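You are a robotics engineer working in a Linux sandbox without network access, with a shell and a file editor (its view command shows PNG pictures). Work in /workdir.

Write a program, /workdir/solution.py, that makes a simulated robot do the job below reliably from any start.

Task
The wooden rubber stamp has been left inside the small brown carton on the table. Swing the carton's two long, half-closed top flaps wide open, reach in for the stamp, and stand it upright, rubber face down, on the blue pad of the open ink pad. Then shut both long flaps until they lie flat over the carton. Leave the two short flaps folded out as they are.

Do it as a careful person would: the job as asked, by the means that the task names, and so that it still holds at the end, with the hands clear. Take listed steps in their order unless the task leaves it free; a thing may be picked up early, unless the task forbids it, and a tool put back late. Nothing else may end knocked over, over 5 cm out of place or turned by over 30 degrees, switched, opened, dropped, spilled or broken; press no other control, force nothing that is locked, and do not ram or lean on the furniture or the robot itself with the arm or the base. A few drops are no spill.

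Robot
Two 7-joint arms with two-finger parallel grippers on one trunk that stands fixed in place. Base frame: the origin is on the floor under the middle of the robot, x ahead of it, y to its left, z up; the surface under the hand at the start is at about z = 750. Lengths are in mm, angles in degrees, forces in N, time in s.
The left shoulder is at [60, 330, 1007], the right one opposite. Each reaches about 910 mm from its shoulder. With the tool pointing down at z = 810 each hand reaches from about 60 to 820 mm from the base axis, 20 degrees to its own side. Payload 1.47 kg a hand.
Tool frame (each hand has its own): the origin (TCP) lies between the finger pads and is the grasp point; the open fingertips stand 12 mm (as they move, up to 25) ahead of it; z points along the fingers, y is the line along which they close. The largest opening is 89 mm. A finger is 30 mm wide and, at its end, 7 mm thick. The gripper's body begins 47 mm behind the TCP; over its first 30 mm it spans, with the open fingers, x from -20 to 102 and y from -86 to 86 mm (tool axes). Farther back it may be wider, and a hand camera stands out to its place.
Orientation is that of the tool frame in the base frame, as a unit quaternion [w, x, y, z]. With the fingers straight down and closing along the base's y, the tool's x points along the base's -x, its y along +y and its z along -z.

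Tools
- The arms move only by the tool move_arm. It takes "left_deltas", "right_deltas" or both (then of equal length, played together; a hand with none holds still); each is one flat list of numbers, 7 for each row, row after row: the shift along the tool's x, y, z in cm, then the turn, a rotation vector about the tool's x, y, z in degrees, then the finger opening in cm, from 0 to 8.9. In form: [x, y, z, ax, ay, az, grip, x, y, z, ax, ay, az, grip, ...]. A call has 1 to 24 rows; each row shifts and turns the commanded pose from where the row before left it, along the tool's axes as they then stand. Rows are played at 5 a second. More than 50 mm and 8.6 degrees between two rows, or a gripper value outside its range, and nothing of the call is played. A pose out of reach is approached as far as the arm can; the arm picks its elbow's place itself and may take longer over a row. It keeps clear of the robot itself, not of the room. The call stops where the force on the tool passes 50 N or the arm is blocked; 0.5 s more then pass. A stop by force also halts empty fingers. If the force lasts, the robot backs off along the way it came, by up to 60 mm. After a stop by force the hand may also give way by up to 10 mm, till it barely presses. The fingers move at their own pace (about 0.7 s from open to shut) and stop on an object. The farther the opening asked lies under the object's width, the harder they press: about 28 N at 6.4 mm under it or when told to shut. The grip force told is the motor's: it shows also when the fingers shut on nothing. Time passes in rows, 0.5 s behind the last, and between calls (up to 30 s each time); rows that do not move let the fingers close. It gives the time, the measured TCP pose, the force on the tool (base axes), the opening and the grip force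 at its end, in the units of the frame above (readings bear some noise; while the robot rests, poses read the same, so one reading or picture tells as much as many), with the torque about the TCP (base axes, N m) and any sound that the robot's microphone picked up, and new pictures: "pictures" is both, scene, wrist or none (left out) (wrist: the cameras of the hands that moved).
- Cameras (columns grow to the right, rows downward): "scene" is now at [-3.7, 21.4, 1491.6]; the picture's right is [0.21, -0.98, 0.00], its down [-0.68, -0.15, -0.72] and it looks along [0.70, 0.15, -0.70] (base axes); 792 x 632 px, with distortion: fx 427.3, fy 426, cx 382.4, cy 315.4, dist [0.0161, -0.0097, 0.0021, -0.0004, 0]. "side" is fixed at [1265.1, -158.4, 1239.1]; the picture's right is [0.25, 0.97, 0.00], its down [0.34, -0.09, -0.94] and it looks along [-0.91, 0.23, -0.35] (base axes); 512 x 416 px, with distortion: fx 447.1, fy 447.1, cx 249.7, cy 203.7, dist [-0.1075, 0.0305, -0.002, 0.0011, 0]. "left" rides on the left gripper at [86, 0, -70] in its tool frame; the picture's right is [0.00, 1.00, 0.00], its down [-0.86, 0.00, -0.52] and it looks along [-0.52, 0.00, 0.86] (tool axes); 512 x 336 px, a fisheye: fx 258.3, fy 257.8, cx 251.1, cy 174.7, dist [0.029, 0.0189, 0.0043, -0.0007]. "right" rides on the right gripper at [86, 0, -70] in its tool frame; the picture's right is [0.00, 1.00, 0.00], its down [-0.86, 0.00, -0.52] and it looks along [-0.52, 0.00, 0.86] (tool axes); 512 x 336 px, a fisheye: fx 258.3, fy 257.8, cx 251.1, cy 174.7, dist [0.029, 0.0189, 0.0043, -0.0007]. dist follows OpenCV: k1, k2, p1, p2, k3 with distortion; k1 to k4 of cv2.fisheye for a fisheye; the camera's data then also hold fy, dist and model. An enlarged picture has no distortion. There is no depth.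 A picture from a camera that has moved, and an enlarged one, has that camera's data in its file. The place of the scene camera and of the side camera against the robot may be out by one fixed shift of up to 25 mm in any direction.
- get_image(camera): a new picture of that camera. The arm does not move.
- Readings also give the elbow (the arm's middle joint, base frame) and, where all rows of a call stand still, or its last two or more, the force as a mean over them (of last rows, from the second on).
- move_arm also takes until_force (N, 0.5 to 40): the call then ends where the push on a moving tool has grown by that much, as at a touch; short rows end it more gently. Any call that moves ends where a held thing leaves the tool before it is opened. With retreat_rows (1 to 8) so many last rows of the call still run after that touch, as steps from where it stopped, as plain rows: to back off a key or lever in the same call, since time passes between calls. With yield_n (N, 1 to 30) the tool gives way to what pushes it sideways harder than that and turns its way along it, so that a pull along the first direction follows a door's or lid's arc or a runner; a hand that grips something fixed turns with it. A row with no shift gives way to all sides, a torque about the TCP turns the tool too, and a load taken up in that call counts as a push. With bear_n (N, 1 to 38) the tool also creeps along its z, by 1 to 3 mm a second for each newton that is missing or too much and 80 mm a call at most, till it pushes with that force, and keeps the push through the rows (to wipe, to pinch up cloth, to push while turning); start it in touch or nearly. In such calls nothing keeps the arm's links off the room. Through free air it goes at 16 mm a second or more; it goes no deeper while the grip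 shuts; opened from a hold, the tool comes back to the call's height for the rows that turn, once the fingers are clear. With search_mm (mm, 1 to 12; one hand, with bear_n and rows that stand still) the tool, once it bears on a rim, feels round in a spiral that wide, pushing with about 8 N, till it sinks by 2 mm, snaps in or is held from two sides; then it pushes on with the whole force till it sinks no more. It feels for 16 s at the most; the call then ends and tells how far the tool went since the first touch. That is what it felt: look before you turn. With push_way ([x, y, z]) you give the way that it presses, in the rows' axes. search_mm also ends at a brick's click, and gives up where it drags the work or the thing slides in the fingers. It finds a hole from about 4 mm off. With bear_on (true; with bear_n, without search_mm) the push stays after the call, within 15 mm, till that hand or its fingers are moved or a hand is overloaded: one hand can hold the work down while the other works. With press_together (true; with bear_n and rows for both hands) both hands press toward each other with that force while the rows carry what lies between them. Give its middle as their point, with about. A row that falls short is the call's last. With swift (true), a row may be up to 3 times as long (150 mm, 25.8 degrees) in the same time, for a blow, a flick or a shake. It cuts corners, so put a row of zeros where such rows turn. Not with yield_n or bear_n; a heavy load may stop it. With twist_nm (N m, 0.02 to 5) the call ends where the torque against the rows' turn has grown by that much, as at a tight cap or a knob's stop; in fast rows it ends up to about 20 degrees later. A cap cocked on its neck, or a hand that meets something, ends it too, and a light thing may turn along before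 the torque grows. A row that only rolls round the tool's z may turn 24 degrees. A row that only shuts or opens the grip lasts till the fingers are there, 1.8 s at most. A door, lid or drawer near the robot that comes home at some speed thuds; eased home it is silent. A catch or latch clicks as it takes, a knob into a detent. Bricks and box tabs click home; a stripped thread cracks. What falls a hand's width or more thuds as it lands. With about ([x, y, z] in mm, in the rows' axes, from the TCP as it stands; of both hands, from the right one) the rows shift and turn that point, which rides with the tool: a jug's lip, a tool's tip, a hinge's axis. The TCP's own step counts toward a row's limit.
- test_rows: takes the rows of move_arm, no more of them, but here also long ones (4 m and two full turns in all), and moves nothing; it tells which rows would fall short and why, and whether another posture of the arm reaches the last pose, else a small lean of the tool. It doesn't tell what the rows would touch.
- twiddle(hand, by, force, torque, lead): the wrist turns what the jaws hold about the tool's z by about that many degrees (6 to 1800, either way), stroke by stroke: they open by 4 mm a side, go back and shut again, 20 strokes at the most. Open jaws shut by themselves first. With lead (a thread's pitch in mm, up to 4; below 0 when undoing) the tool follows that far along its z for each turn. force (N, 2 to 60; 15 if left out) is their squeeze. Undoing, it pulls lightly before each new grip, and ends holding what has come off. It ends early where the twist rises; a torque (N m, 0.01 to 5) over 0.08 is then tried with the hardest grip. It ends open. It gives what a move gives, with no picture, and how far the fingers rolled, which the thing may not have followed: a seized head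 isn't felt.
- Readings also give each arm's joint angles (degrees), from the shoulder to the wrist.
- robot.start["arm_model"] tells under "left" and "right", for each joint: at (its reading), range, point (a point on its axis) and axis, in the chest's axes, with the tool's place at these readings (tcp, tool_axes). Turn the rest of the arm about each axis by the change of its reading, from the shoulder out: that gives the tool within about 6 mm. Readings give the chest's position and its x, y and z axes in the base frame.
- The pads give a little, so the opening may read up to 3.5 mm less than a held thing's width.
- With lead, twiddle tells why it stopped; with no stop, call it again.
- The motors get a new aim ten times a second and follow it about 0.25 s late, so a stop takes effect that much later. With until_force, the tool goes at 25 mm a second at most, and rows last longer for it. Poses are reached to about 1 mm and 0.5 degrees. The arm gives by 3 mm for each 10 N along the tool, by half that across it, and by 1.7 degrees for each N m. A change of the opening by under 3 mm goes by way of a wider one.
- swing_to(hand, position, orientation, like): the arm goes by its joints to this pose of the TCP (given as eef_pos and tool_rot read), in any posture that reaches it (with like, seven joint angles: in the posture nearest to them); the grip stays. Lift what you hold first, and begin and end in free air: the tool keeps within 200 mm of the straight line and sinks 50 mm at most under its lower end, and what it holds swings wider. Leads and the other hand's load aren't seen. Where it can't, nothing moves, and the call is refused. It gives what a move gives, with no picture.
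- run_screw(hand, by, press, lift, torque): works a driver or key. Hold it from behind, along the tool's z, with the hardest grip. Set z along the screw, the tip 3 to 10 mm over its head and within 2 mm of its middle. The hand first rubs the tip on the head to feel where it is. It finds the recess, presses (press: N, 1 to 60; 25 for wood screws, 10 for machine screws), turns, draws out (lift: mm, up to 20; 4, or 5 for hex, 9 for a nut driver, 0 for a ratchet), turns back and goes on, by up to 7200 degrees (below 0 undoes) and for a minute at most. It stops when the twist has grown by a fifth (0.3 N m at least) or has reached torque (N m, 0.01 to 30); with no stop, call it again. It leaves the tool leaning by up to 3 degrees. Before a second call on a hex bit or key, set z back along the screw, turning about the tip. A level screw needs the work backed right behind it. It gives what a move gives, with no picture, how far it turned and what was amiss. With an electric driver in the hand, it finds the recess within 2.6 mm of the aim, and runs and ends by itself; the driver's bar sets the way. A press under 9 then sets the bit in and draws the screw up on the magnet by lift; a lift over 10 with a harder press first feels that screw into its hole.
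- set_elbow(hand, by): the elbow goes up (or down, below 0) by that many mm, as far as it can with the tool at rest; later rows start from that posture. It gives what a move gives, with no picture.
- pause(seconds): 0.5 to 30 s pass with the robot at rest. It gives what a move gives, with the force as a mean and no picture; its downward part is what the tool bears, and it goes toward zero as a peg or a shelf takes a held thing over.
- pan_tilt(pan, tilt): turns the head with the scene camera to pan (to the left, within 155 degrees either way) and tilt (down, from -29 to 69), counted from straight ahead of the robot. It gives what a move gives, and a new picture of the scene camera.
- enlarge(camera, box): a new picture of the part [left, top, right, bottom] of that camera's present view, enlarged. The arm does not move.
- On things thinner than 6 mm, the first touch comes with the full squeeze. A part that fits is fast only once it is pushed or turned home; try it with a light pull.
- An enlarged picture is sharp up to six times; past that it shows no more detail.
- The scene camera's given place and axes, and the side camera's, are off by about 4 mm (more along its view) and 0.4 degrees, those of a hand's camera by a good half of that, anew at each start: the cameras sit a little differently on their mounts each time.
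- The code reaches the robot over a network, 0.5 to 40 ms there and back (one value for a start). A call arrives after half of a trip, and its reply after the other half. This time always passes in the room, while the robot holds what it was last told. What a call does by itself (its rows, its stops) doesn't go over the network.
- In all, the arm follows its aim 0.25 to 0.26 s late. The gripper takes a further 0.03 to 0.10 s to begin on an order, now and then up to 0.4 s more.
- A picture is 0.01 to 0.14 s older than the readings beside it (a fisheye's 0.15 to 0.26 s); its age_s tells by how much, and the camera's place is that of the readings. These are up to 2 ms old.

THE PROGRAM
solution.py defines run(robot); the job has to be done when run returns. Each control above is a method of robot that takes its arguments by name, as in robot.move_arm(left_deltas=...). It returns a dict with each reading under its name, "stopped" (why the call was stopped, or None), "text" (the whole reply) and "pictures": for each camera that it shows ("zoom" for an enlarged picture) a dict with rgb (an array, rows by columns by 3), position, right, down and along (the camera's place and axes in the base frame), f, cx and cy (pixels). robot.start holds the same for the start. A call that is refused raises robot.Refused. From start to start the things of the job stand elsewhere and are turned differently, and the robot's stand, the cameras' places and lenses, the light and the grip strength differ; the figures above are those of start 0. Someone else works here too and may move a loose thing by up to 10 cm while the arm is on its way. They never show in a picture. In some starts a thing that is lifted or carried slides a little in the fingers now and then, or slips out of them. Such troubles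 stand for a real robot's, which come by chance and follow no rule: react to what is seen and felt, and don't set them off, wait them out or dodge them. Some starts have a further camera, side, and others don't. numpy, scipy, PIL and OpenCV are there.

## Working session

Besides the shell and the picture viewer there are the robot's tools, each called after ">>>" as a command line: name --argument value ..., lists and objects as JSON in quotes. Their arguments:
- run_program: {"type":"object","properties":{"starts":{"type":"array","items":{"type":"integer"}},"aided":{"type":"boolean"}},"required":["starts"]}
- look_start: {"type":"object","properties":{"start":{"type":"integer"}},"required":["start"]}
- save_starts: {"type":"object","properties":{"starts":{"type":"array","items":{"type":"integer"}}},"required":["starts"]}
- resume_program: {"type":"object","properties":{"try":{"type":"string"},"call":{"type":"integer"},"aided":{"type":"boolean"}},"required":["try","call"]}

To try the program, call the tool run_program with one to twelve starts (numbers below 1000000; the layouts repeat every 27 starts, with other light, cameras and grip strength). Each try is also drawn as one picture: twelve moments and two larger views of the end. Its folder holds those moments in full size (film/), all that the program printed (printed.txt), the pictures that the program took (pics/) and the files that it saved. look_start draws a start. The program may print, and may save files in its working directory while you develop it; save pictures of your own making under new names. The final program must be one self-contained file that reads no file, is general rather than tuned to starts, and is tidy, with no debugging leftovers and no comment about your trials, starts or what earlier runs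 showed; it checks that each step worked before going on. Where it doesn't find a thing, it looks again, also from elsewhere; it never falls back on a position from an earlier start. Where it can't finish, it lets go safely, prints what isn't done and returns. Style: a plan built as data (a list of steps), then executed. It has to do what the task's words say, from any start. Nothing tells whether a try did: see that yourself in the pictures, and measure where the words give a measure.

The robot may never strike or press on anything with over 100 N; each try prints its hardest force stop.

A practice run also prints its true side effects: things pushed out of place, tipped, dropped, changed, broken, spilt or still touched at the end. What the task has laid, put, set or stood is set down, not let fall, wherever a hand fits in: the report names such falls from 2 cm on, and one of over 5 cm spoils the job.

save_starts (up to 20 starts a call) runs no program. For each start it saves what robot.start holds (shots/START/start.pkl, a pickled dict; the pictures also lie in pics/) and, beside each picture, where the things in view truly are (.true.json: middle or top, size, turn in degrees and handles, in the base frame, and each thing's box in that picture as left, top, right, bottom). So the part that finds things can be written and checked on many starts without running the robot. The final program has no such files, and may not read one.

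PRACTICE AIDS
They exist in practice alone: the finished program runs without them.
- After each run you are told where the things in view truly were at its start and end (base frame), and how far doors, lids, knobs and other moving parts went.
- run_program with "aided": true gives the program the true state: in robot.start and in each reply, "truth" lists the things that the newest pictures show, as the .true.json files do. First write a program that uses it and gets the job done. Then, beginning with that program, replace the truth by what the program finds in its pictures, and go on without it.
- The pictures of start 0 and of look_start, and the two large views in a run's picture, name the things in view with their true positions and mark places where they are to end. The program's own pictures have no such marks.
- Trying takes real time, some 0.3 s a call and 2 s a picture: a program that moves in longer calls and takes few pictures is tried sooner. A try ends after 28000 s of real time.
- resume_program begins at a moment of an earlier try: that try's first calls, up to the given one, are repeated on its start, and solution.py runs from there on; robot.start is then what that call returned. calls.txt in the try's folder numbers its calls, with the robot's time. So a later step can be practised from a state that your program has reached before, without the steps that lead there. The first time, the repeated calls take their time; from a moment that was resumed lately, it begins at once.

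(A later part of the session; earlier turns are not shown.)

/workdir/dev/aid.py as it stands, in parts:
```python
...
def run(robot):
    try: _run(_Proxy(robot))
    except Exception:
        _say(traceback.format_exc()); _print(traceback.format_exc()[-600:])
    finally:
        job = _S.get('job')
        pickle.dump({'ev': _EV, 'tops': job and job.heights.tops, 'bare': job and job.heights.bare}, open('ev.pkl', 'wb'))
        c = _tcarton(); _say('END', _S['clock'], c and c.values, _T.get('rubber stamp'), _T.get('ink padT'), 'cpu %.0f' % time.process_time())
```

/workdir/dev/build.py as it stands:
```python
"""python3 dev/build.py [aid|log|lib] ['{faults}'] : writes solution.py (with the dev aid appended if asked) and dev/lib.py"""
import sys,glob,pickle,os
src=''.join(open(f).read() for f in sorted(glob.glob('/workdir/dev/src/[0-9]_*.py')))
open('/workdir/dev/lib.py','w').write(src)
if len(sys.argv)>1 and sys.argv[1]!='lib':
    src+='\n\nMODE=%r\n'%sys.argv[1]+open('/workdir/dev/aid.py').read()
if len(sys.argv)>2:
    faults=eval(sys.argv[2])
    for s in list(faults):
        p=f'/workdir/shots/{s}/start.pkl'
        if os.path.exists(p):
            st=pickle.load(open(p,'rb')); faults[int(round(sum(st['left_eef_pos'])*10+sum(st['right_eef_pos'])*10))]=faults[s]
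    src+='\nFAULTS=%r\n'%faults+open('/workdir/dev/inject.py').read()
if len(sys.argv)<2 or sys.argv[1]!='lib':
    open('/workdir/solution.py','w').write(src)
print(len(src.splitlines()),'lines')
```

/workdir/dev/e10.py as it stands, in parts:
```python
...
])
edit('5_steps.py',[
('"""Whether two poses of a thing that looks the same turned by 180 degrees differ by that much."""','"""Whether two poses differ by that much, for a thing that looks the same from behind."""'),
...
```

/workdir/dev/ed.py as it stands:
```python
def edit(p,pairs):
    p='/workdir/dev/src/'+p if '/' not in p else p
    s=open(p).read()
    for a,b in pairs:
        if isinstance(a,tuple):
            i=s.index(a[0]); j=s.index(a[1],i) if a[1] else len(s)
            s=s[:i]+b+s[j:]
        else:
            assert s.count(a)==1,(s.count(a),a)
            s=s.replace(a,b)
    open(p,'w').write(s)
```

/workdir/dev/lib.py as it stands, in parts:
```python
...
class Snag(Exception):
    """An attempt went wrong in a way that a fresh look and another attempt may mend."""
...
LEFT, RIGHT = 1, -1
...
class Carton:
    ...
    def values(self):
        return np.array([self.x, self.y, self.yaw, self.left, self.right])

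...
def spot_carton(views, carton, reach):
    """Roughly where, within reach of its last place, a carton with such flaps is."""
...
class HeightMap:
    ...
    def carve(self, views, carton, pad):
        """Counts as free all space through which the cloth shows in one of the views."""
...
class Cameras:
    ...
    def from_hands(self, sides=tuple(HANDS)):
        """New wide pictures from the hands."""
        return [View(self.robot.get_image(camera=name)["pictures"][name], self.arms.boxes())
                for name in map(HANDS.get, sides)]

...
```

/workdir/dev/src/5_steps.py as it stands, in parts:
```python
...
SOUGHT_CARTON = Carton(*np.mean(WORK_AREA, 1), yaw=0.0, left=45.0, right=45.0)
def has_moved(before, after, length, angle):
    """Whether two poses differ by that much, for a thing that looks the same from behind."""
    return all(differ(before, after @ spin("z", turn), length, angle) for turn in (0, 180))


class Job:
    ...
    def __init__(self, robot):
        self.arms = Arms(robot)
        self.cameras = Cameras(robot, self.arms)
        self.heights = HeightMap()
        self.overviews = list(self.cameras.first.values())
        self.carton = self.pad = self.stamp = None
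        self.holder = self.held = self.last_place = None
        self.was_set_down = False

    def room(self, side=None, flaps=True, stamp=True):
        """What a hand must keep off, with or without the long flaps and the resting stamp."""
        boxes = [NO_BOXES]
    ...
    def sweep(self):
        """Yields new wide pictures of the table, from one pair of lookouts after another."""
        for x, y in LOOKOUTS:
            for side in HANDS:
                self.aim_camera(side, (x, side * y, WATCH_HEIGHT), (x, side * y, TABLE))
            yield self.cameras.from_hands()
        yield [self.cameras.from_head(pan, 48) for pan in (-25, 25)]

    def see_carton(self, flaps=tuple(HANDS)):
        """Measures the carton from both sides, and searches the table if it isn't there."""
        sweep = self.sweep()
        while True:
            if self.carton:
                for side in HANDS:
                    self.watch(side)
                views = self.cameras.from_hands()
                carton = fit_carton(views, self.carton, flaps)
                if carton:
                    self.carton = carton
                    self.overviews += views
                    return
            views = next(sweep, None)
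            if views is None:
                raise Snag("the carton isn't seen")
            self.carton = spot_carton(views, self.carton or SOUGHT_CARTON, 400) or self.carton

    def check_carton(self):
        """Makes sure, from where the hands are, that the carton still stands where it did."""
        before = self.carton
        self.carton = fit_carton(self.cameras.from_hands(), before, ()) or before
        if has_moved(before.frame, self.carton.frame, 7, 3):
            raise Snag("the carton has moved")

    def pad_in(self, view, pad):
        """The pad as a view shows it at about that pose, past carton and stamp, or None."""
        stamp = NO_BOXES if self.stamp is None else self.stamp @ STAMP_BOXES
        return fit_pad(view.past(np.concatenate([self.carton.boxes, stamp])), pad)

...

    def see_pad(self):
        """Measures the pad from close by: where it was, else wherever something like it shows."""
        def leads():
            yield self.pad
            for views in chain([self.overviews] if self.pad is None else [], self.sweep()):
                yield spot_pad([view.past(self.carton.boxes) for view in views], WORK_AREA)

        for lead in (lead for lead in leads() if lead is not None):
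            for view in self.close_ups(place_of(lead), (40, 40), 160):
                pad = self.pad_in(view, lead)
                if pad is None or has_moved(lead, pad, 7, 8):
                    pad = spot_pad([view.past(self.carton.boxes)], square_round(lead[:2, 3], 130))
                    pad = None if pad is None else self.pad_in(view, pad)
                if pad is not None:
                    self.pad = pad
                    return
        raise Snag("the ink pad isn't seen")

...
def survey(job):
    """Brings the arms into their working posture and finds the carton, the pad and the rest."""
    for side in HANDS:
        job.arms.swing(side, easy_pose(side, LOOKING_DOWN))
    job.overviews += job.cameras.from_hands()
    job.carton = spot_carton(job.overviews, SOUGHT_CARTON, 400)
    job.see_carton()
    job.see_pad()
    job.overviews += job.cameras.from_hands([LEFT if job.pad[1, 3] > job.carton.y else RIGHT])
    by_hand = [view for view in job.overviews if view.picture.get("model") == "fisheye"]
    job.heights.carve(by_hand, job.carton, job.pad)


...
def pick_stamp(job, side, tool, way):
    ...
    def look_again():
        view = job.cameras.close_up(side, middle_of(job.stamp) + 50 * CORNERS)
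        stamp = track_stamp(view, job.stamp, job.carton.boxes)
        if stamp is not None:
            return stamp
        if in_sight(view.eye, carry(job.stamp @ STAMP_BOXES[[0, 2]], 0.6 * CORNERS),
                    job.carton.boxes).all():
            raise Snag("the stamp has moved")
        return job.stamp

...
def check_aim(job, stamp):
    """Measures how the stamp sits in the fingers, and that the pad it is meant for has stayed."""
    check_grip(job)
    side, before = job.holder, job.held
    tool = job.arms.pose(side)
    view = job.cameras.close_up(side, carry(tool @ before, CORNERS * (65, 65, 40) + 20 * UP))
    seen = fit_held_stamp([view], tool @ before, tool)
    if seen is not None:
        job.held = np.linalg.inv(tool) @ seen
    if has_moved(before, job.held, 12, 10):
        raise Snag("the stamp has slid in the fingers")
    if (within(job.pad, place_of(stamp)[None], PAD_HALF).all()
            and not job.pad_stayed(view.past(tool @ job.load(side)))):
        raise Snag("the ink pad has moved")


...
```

```bash
cd /workdir/dev; export OMP_NUM_THREADS=1 OPENBLAS_NUM_THREADS=1; cat > e11.py <<'E'
from ed import edit
edit('5_steps.py',[
('''        self.overviews = list(self.cameras.first.values())
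''',''),
('''        self.was_set_down = False

''','''        self.was_set_down = False
        self.doubted = {}

'''),
('''        """Measures the carton from both sides, and searches the table if it isn't there."""
''','''        """Measures the carton from both sides, searching if need be, and returns those views."""
'''),
('''                    self.overviews += views
                    return
''','''                    return views
'''),
('has_moved(before.frame, self.carton.frame, 7, 3)','has_moved(before.frame, self.carton.frame, 10, 3)'),
('''    def pad_in(self, view, pad):
''','''    def doubt(self, thing, pose):
        """Breaks off for a fresh look at a thing, unless one has already borne this pose out."""
        earlier, self.doubted[thing] = self.doubted.get(thing), pose
        if earlier is None or has_moved(earlier, pose, 10, 12):
            raise Snag(f"the {thing} isn't seen where it was")

    def pad_in(self, view, pad):
'''),
('    def see_pad(self):','    def see_pad(self, overviews=()):'),
('chain([self.overviews] if self.pad is None else [], self.sweep())','chain([overviews], self.sweep())'),
(('    job.overviews += job.cameras.from_hands()\n','    job.heights.carve('),'''    views = [*job.cameras.first.values(), *job.cameras.from_hands()]
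    job.carton = spot_carton(views, SOUGHT_CARTON, 400)
    views += job.see_carton()
    job.see_pad(views)
    views += job.cameras.from_hands([LEFT if job.pad[1, 3] > job.carton.y else RIGHT])
    by_hand = [view for view in views if view.picture.get("model") == "fisheye"]
'''),
('''            raise Snag("the stamp has moved")
''','''            job.doubt("stamp", job.stamp)
'''),
('''        raise Snag("the ink pad has moved")
''','''        job.doubt("ink pad", job.pad)
'''),
])
E
python3 e11.py; grep -n "overviews\|see_carton(" src/*.py; sed -i "s/'cpu %.0f' % time.process_time())/'cpu %.0f' % time.process_time(), 'rss', __import__('resource').getrusage(0).ru_maxrss >> 10)/" aid.py; python3 build.py log
```

```text
src/5_steps.py:109:    def see_carton(self, flaps=tuple(HANDS)):
src/5_steps.py:149:    def see_pad(self, overviews=()):
src/5_steps.py:153:            for views in chain([overviews], self.sweep()):
src/5_steps.py:176:        self.see_carton()
src/5_steps.py:227:    views += job.see_carton()
src/5_steps.py:318:    job.see_carton()
1863 lines
```

>>> run_program --starts '[169257,130889,575709,269638,88136,649772]' --aided true

```text
start 169257: the program ran to its end; ended at 549 s after 330 calls; force stops 0; side effects: memo carton was pushed out of place; picture: runs/025_start169257/film.png
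truly, at the start (base frame, mm): small carton front flap middle [650.0, -99.0, 911.0], turned to 42.0 degrees (shut 0.0, open 170.0); small carton back flap middle [650.0, 19.0, 911.0], turned to 42.0 degrees (shut 0.0, open 170.0); rubber stamp middle [650.0, -40.0, 790.0], turned -90.0 degrees; ink pad top [682.0, 162.0, 764.0], turned -86.0 degrees; small carton left flap middle [485.0, -40.0, 880.0], turned to 170.0 degrees (shut 0.0, open 170.0); wire nippers middle [420.0, 285.0, 754.0], turned -94.0 degrees; blue nipper grip middle [453.0, 280.0, 754.0], turned to 22.0 degrees (shut 22.0, open 0.0); small carton middle [650.0, -40.0, 815.0], turned 0.0 degrees
truly, at the end (base frame, mm): small carton front flap middle [621.0, -167.0, 882.0], turned to -0.0 degrees (shut 0.0, open 170.0); small carton back flap middle [631.0, -75.0, 882.0], turned to -0.0 degrees (shut 0.0, open 170.0); rubber stamp middle [679.0, 159.0, 800.0], turned -90.0 degrees; ink pad top [682.0, 162.0, 764.0], turned -86.0 degrees; small carton left flap middle [462.0, -104.0, 880.0], turned to 170.0 degrees (shut 0.0, open 170.0); ink pad middle [718.0, 165.0, 758.0], turned -86.0 degrees; small carton middle [626.0, -121.0, 815.0], turned -6.0 degrees; small carton right flap middle [790.0, -138.0, 880.0], turned to 170.0 degrees (shut 0.0, open 170.0); blue nipper grip middle [453.0, 280.0, 754.0], turned to 22.0 degrees (shut 22.0, open 0.0); wire nippers middle [707.0, -305.0, 754.0], turned 180.0 degrees; red nipper grip middle [704.0, -339.0, 754.0], turned to 22.0 degrees (shut 22.0, open 0.0); wire nippers middle [420.0, 285.0, 754.0], turned -94.0 degrees; top pink notebook cover middle [725.0, -439.0, 783.0], turned to -0.0 degrees (shut 0.0, open 178.0); notebook middle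 [715.0, -441.0, 780.0], turned -90.0 degrees; notebook middle [716.0, -442.0, 773.0], turned -89.0 degrees; notebook middle [716.0, -442.0, 766.0], turned -90.0 degrees
truly, parts that move: small carton front flap turns from 0 (shut) to 170 (open) degrees: 42 at the start, -0 to 169.9 on the way, -0 at the end; small carton back flap turns from 0 (shut) to 170 (open) degrees: 42 at the start, -0 to 170 on the way, -0 at the end; small carton left flap turns from 0 (shut) to 170 (open) degrees: 170 at the start, 170 to 170 on the way, 170 at the end; blue nipper grip turns from 22 (shut) to 0 (open) degrees: 22 at the start, 22 to 22 on the way, 22 at the end; top blue notebook cover turns from 0 (shut) to 178 (open) degrees: -0 at the start, -0 to -0 on the way, -0 at the end; small carton right flap turns from 0 (shut) to 170 (open) degrees: 170 at the start, 170 to 170 on the way, 170 at the end; red nipper grip turns from 22 (shut) to 0 (open) degrees: 22 at the start, 22 to 22 on the way, 22 at the end; top pink notebook cover turns from 0 (shut) to 178 (open) degrees: -0 at the start, -0 to -0 on the way, -0 at the end
stand the stamp on the ink pad: the ink pad isn't seen where it was
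stand the stamp on the ink pad: the stamp has slid in the fingers
Done.

start 130889: the program ran to its end; ended at 244 s after 150 calls; force stops 0; side effects: none; picture: runs/025_start130889/film.png
truly, at the start (base frame, mm): small carton front flap middle [600.0, -199.0, 911.0], turned to 42.0 degrees (shut 0.0, open 170.0); small carton back flap middle [600.0, -81.0, 911.0], turned to 42.0 degrees (shut 0.0, open 170.0); rubber stamp middle [600.0, -140.0, 790.0], turned -90.0 degrees; ink pad top [773.0, 171.0, 764.0], turned 149.0 degrees; small carton left flap middle [435.0, -140.0, 880.0], turned to 170.0 degrees (shut 0.0, open 170.0); top blue notebook cover middle [406.0, 413.0, 912.0], turned to -0.0 degrees (shut 0.0, open 178.0); notebook middle [406.0, 411.0, 909.0], turned -86.0 degrees; notebook middle [403.0, 407.0, 903.0], turned -87.0 degrees; notebook middle [398.0, 405.0, 896.0], turned -86.0 degrees; notebook middle [401.0, 400.0, 890.0], turned -86.0 degrees; wire nippers middle [370.0, 185.0, 754.0], turned -94.0 degrees; notebook middle [401.0, 398.0, 883.0], turned -85.0 degrees; blue nipper grip middle [404.0, 180.0, 754.0], turned to 22.0 degrees (shut 22.0, open 0.0); notebook middle [402.0, 395.0, 877.0], turned -85.0 degrees; notebook middle [403.0, 394.0, 870.0], turned -86.0 degrees; notebook middle [401.0, 390.0, 864.0], turned -86.0 degrees
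truly, at the end (base frame, mm): small carton front flap middle [600.0, -185.0, 882.0], turned to -0.0 degrees (shut 0.0, open 170.0); small carton back flap middle [600.0, -93.0, 882.0], turned to -0.0 degrees (shut 0.0, open 170.0); rubber stamp middle [773.0, 171.0, 800.0], turned -31.0 degrees; ink pad top [774.0, 171.0, 764.0], turned 149.0 degrees; small carton left flap middle [435.0, -138.0, 880.0], turned to 170.0 degrees (shut 0.0, open 170.0); ink pad middle [756.0, 140.0, 758.0], turned 149.0 degrees; duster middle [768.0, 303.0, 754.0]; small carton middle [600.0, -139.0, 815.0], turned 0.0 degrees; small carton right flap middle [765.0, -139.0, 880.0], turned to 170.0 degrees (shut 0.0, open 170.0); notebook middle [674.0, 523.0, 948.0], turned -93.0 degrees; top purple notebook cover middle [674.0, 525.0, 951.0], turned to -0.0 degrees (shut 0.0, open 178.0); notebook middle [675.0, 524.0, 935.0], turned -91.0 degrees; wire nippers middle [657.0, -405.0, 754.0], turned 180.0 degrees; notebook middle [677.0, 523.0, 922.0], turned -93.0 degrees; notebook middle [673.0, 520.0, 909.0], turned -91.0 degrees; notebook middle [674.0, 533.0, 942.0], turned 87.0 degrees
truly, parts that move: small carton front flap turns from 0 (shut) to 170 (open) degrees: 42 at the start, -0 to 168.7 on the way, -0 at the end; small carton back flap turns from 0 (shut) to 170 (open) degrees: 42 at the start, -0 to 166.4 on the way, -0 at the end; small carton left flap turns from 0 (shut) to 170 (open) degrees: 170 at the start, 170 to 170 on the way, 170 at the end; top blue notebook cover turns from 0 (shut) to 178 (open) degrees: -0 at the start, -0 to -0 on the way, -0 at the end; blue nipper grip turns from 22 (shut) to 0 (open) degrees: 22 at the start, 22 to 22 on the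 way, 22 at the end; small carton right flap turns from 0 (shut) to 170 (open) degrees: 170 at the start, 170 to 170 on the way, 170 at the end; red nipper grip turns from 22 (shut) to 0 (open) degrees: 22 at the start, 22 to 22 on the way, 22 at the end; top pink notebook cover turns from 0 (shut) to 178 (open) degrees: -0 at the start, -0 to -0 on the way, -0 at the end
stand the stamp on the ink pad: the hand fell short of its aim
Done.

start 575709: the program ran to its end; ended at 310 s after 172 calls; force stops 0; side effects: none; picture: runs/025_start575709/film.png
truly, at the start (base frame, mm): small carton front flap middle [650.0, -149.0, 911.0], turned to 42.0 degrees (shut 0.0, open 170.0); small carton back flap middle [650.0, -31.0, 911.0], turned to 42.0 degrees (shut 0.0, open 170.0); rubber stamp middle [650.0, -90.0, 790.0], turned -90.0 degrees; ink pad top [633.0, 96.0, 764.0], turned -85.0 degrees; small carton left flap middle [485.0, -90.0, 880.0], turned to 170.0 degrees (shut 0.0, open 170.0); wire nippers middle [420.0, 235.0, 754.0], turned -94.0 degrees; blue nipper grip middle [454.0, 230.0, 754.0], turned to 22.0 degrees (shut 22.0, open 0.0); top blue notebook cover middle [456.0, 463.0, 912.0], turned to -0.0 degrees (shut 0.0, open 178.0); notebook middle [453.0, 457.0, 903.0], turned -87.0 degrees; notebook middle [456.0, 461.0, 909.0], turned -86.0 degrees; notebook middle [448.0, 455.0, 896.0], turned -86.0 degrees; notebook middle [451.0, 450.0, 890.0], turned -86.0 degrees; notebook middle [451.0, 448.0, 883.0], turned -85.0 degrees; small carton middle [650.0, -90.0, 815.0], turned 0.0 degrees; notebook middle [452.0, 445.0, 877.0], turned -85.0 degrees; wire offcut middle [388.0, 295.0, 754.0], turned -80.0 degrees
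truly, at the end (base frame, mm): small carton front flap middle [650.0, -136.0, 882.0], turned to -0.0 degrees (shut 0.0, open 170.0); small carton back flap middle [650.0, -44.0, 882.0], turned to -0.0 degrees (shut 0.0, open 170.0); rubber stamp middle [632.0, 96.0, 800.0], turned -85.0 degrees; ink pad top [634.0, 96.0, 764.0], turned -84.0 degrees; small carton left flap middle [485.0, -90.0, 880.0], turned to 170.0 degrees (shut 0.0, open 170.0); ink pad middle [670.0, 100.0, 758.0], turned -84.0 degrees; small carton middle [650.0, -90.0, 815.0], turned 0.0 degrees; small carton right flap middle [814.0, -90.0, 880.0], turned to 170.0 degrees (shut 0.0, open 170.0); blue nipper grip middle [454.0, 230.0, 754.0], turned to 22.0 degrees (shut 22.0, open 0.0); wire nippers middle [420.0, 235.0, 754.0], turned -94.0 degrees; wire nippers middle [707.0, -355.0, 754.0], turned 180.0 degrees; notebook middle [456.0, 461.0, 909.0], turned -86.0 degrees; notebook middle [451.0, 450.0, 890.0], turned -86.0 degrees; notebook middle [453.0, 457.0, 903.0], turned -87.0 degrees; top blue notebook cover middle [456.0, 463.0, 912.0], turned to -0.0 degrees (shut 0.0, open 178.0); notebook middle [452.0, 445.0, 877.0], turned -85.0 degrees
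truly, parts that move: small carton front flap turns from 0 (shut) to 170 (open) degrees: 42 at the start, -0 to 165.9 on the way, -0 at the end; small carton back flap turns from 0 (shut) to 170 (open) degrees: 42 at the start, -0 to 166.3 on the way, -0 at the end; small carton left flap turns from 0 (shut) to 170 (open) degrees: 170 at the start, 170 to 170 on the way, 170 at the end; blue nipper grip turns from 22 (shut) to 0 (open) degrees: 22 at the start, 22 to 22 on the way, 22 at the end; top blue notebook cover turns from 0 (shut) to 178 (open) degrees: -0 at the start, -0 to -0 on the way, -0 at the end; small carton right flap turns from 0 (shut) to 170 (open) degrees: 170 at the start, 170 to 170 on the way, 170 at the end; red nipper grip turns from 22 (shut) to 0 (open) degrees: 22 at the start, 22 to 22 on the way, 22 at the end; top pink notebook cover turns from 0 (shut) to 178 (open) degrees: -0 at the start, -0 to -0 on the way, -0 at the end
Done.

start 269638: the program ran to its end; ended at 326 s after 176 calls; force stops 0; side effects: none; picture: runs/025_start269638/film.png
truly, at the start (base frame, mm): small carton front flap middle [650.0, -149.0, 911.0], turned to 42.0 degrees (shut 0.0, open 170.0); small carton back flap middle [650.0, -31.0, 911.0], turned to 42.0 degrees (shut 0.0, open 170.0); rubber stamp middle [650.0, -90.0, 790.0], turned -90.0 degrees; ink pad top [585.0, 77.0, 764.0], turned -19.0 degrees; small carton left flap middle [485.0, -90.0, 880.0], turned to 170.0 degrees (shut 0.0, open 170.0); wire nippers middle [420.0, 235.0, 754.0], turned -94.0 degrees; blue nipper grip middle [454.0, 230.0, 754.0], turned to 22.0 degrees (shut 22.0, open 0.0); ink pad middle [597.0, 111.0, 758.0], turned -19.0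 degrees; notebook middle [453.0, 457.0, 903.0], turned -87.0 degrees; notebook middle [451.0, 450.0, 890.0], turned -86.0 degrees; notebook middle [448.0, 455.0, 896.0], turned -86.0 degrees; notebook middle [456.0, 461.0, 909.0], turned -86.0 degrees; top blue notebook cover middle [456.0, 463.0, 912.0], turned to -0.0 degrees (shut 0.0, open 178.0); notebook middle [451.0, 448.0, 883.0], turned -85.0 degrees; small carton middle [650.0, -90.0, 815.0], turned 0.0 degrees; notebook middle [452.0, 445.0, 877.0], turned -85.0 degrees
truly, at the end (base frame, mm): small carton front flap middle [650.0, -135.0, 882.0], turned to -0.0 degrees (shut 0.0, open 170.0); small carton back flap middle [650.0, -43.0, 882.0], turned to -0.0 degrees (shut 0.0, open 170.0); rubber stamp middle [584.0, 72.0, 800.0], turned 163.0 degrees; ink pad top [586.0, 76.0, 764.0], turned -19.0 degrees; small carton left flap middle [486.0, -89.0, 880.0], turned to 170.0 degrees (shut 0.0, open 170.0); ink pad middle [597.0, 110.0, 758.0], turned -19.0 degrees; small carton middle [650.0, -89.0, 815.0], turned 0.0 degrees; blue nipper grip middle [454.0, 230.0, 754.0], turned to 22.0 degrees (shut 22.0, open 0.0); wire nippers middle [420.0, 235.0, 754.0], turned -94.0 degrees; small carton right flap middle [815.0, -89.0, 880.0], turned to 170.0 degrees (shut 0.0, open 170.0); wire nippers middle [707.0, -355.0, 754.0], turned 180.0 degrees; red nipper grip middle [704.0, -389.0, 754.0], turned to 22.0 degrees (shut 22.0, open 0.0); notebook middle [451.0, 450.0, 890.0], turned -86.0 degrees; notebook middle [452.0, 445.0, 877.0], turned -85.0 degrees; notebook middle [453.0, 457.0, 903.0], turned -87.0 degrees; notebook middle [451.0, 448.0, 883.0], turned -85.0 degrees
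truly, parts that move: small carton front flap turns from 0 (shut) to 170 (open) degrees: 42 at the start, -0 to 167 on the way, -0 at the end; small carton back flap turns from 0 (shut) to 170 (open) degrees: 42 at the start, -0 to 165.8 on the way, -0 at the end; small carton left flap turns from 0 (shut) to 170 (open) degrees: 170 at the start, 170 to 170 on the way, 170 at the end; blue nipper grip turns from 22 (shut) to 0 (open) degrees: 22 at the start, 22 to 22 on the way, 22 at the end; top blue notebook cover turns from 0 (shut) to 178 (open) degrees: -0 at the start, -0 to -0 on the way, -0 at the end; small carton right flap turns from 0 (shut) to 170 (open) degrees: 170 at the start, 170 to 170 on the way, 170 at the end; red nipper grip turns from 22 (shut) to 0 (open) degrees: 22 at the start, 22 to 22 on the way, 22 at the end; top pink notebook cover turns from 0 (shut) to 178 (open) degrees: -0 at the start, -0 to -0 on the way, -0 at the end
Done.

start 88136: the program ran to its end; ended at 242 s after 148 calls; force stops 0; side effects: none; picture: runs/025_start88136/film.png
truly, at the start (base frame, mm): small carton front flap middle [650.0, -149.0, 911.0], turned to 42.0 degrees (shut 0.0, open 170.0); small carton back flap middle [650.0, -31.0, 911.0], turned to 42.0 degrees (shut 0.0, open 170.0); rubber stamp middle [650.0, -90.0, 790.0], turned -90.0 degrees; ink pad top [708.0, 381.0, 764.0], turned 90.0 degrees; small carton left flap middle [485.0, -90.0, 880.0], turned to 170.0 degrees (shut 0.0, open 170.0); wire nippers middle [420.0, 235.0, 754.0], turned -94.0 degrees; top blue notebook cover middle [456.0, 463.0, 912.0], turned to -0.0 degrees (shut 0.0, open 178.0); notebook middle [456.0, 461.0, 909.0], turned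 -86.0 degrees; blue nipper grip middle [454.0, 230.0, 754.0], turned to 22.0 degrees (shut 22.0, open 0.0); notebook middle [453.0, 457.0, 903.0], turned -87.0 degrees; notebook middle [448.0, 455.0, 896.0], turned -86.0 degrees; notebook middle [451.0, 450.0, 890.0], turned -86.0 degrees; notebook middle [451.0, 448.0, 883.0], turned -85.0 degrees; notebook middle [452.0, 445.0, 877.0], turned -85.0 degrees
truly, at the end (base frame, mm): small carton front flap middle [650.0, -135.0, 882.0], turned to -0.0 degrees (shut 0.0, open 170.0); small carton back flap middle [650.0, -43.0, 882.0], turned to -0.0 degrees (shut 0.0, open 170.0); rubber stamp middle [706.0, 378.0, 800.0], turned -90.0 degrees; ink pad top [709.0, 381.0, 764.0], turned 90.0 degrees; notebook middle [724.0, 573.0, 948.0], turned -93.0 degrees; top purple notebook cover middle [724.0, 575.0, 951.0], turned to -0.0 degrees (shut 0.0, open 178.0); notebook middle [725.0, 574.0, 935.0], turned -91.0 degrees; notebook middle [724.0, 583.0, 942.0], turned 87.0 degrees; notebook middle [727.0, 573.0, 922.0], turned -93.0 degrees; notebook middle [723.0, 570.0, 909.0], turned -91.0 degrees; notebook middle [725.0, 583.0, 928.0], turned 88.0 degrees; notebook middle [722.0, 583.0, 915.0], turned 88.0 degrees; notebook middle [725.0, 570.0, 896.0], turned -90.0 degrees; notebook middle [723.0, 582.0, 902.0], turned 90.0 degrees; notebook middle [725.0, 568.0, 883.0], turned -92.0 degrees; notebook middle [723.0, 581.0, 889.0], turned 88.0 degrees
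truly, parts that move: small carton front flap turns from 0 (shut) to 170 (open) degrees: 42 at the start, -0 to 166.3 on the way, -0 at the end; small carton back flap turns from 0 (shut) to 170 (open) degrees: 42 at the start, -0 to 165.8 on the way, -0 at the end; small carton left flap turns from 0 (shut) to 170 (open) degrees: 170 at the start, 170 to 170 on the way, 170 at the end; top blue notebook cover turns from 0 (shut) to 178 (open) degrees: -0 at the start, -0 to -0 on the way, -0 at the end; blue nipper grip turns from 22 (shut) to 0 (open) degrees: 22 at the start, 22 to 22 on the way, 22 at the end; small carton right flap turns from 0 (shut) to 170 (open) degrees: 170 at the start, 170 to 170 on the way, 170 at the end; red nipper grip turns from 22 (shut) to 0 (open) degrees: 22 at the start, 22 to 22 on the way, 22 at the end; top pink notebook cover turns from 0 (shut) to 178 (open) degrees: -0 at the start, -0 to -0 on the way, -0 at the end
Done.

start 649772: the program ran to its end; ended at 241 s after 148 calls; force stops 0; side effects: none; picture: runs/025_start649772/film.png
truly, at the start (base frame, mm): small carton front flap middle [650.0, -149.0, 911.0], turned to 42.0 degrees (shut 0.0, open 170.0); small carton back flap middle [650.0, -31.0, 911.0], turned to 42.0 degrees (shut 0.0, open 170.0); rubber stamp middle [650.0, -90.0, 790.0], turned -90.0 degrees; ink pad top [639.0, 144.0, 764.0], turned 9.0 degrees; small carton left flap middle [485.0, -90.0, 880.0], turned to 170.0 degrees (shut 0.0, open 170.0); wire nippers middle [420.0, 235.0, 754.0], turned -94.0 degrees; blue nipper grip middle [454.0, 230.0, 754.0], turned to 22.0 degrees (shut 22.0, open 0.0); top blue notebook cover middle [456.0, 463.0, 912.0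], turned to -0.0 degrees (shut 0.0, open 178.0); notebook middle [456.0, 461.0, 909.0], turned -86.0 degrees; notebook middle [453.0, 457.0, 903.0], turned -87.0 degrees; notebook middle [448.0, 455.0, 896.0], turned -86.0 degrees
truly, at the end (base frame, mm): small carton front flap middle [649.0, -136.0, 882.0], turned to -0.0 degrees (shut 0.0, open 170.0); small carton back flap middle [649.0, -44.0, 882.0], turned to -0.0 degrees (shut 0.0, open 170.0); rubber stamp middle [636.0, 151.0, 800.0], turned -168.0 degrees; ink pad top [639.0, 144.0, 764.0], turned 9.0 degrees; small carton left flap middle [485.0, -89.0, 880.0], turned to 170.0 degrees (shut 0.0, open 170.0); ink pad middle [633.0, 180.0, 758.0], turned 9.0 degrees; blue nipper grip middle [454.0, 230.0, 754.0], turned to 22.0 degrees (shut 22.0, open 0.0); small carton middle [649.0, -90.0, 815.0], turned 0.0 degrees; wire nippers middle [420.0, 235.0, 754.0], turned -94.0 degrees; small carton right flap middle [814.0, -90.0, 880.0], turned to 170.0 degrees (shut 0.0, open 170.0); notebook middle [456.0, 461.0, 909.0], turned -86.0 degrees; top blue notebook cover middle [456.0, 463.0, 912.0], turned to -0.0 degrees (shut 0.0, open 178.0); notebook middle [453.0, 457.0, 903.0], turned -87.0 degrees; notebook middle [451.0, 450.0, 890.0], turned -86.0 degrees; notebook middle [452.0, 445.0, 877.0], turned -85.0 degrees; notebook middle [451.0, 448.0, 883.0], turned -85.0 degrees
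truly, parts that move: small carton front flap turns from 0 (shut) to 170 (open) degrees: 42 at the start, -0 to 166.5 on the way, -0 at the end; small carton back flap turns from 0 (shut) to 170 (open) degrees: 42 at the start, -0 to 166.2 on the way, -0 at the end; small carton left flap turns from 0 (shut) to 170 (open) degrees: 170 at the start, 170 to 170 on the way, 170 at the end; blue nipper grip turns from 22 (shut) to 0 (open) degrees: 22 at the start, 22 to 22 on the way, 22 at the end; top blue notebook cover turns from 0 (shut) to 178 (open) degrees: -0 at the start, -0 to -0 on the way, -0 at the end; small carton right flap turns from 0 (shut) to 170 (open) degrees: 170 at the start, 170 to 170 on the way, 170 at the end; red nipper grip turns from 22 (shut) to 0 (open) degrees: 22 at the start, 22 to 22 on the way, 22 at the end; top pink notebook cover turns from 0 (shut) to 178 (open) degrees: -0 at the start, -0 to -0 on the way, -0 at the end
Done.
```

```bash
cd /workdir; ls dev runs | head -150; wc -l dev/src/*.py
```

```text
dev:
aid.py
build.py
cand0.pkl
cand1.pkl
col.py
digest.py
e1.py
e10.py
e11.py
e2.py
e3.py
e4.py
e5.py
e6.py
e7.py
e8.py
e9.py
ed.py
explib.py
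geo.py
inject.py
kin.py
lg.sh
lib.py
m0.png
m1.png
m2.png
mkset.py
mont.py
rep.py
replay.py
set.pkl
src
summ.py
t.png
t2.png
t_c.py
t_cand.py
t_dbg.py
t_dim.py
t_disc.py
t_drag.py
t_ev.py
t_ev2.py
t_feas.py
t_feas2.py
t_find.py
t_fit.py
t_flap.py
t_held.py
t_lie.py
t_lie2.py
t_map.py
t_mem.py
t_neg.py
t_one.py
t_pad.py
t_padmove.py
t_plan.py
t_prof.py
t_push.py
t_q.py
t_rad.py
t_scan.py
t_scan2.py
t_show.py
t_start.py
t_track.py
t_var.py
tile.py

runs:
003_start16
004_start1
005_start1
006_start0
006_start11
006_start2
006_start4
006_start5
006_start8
008_start8
009_start0
009_start16
010_start15
010_start3
010_start9
011_start15
011_start20
011_start3
011_start9
012_start250007
012_start31337
012_start4106
012_start612345
012_start73421
012_start888810
013_start107
013_start143
013_start204
013_start250007
013_start305
013_start4106
013_start440
013_start612345
014_start123456
014_start15555
014_start345678
014_start420420
014_start52011
014_start700009
014_start700035
014_start90014
014_start9020
014_start999999
015_start90014
016_start0
016_start1
016_start2
016_start4
016_start5
017_start0
017_start1
017_start2
017_start3
017_start4
017_start9
018_start0
018_start1
018_start3
018_start9
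019_start9
020_start0
020_start2
020_start4
020_start5
020_start9
021_start2
022_start10
022_start13
022_start2
022_start4
022_start9
023_start14
023_start18
023_start19
023_start22
023_start3
023_start7
  276 dev/src/1_shapes.py
  538 dev/src/2_vision.py
  289 dev/src/3_planning.py
  177 dev/src/4_robot.py
  486 dev/src/5_steps.py
 1766 total
```

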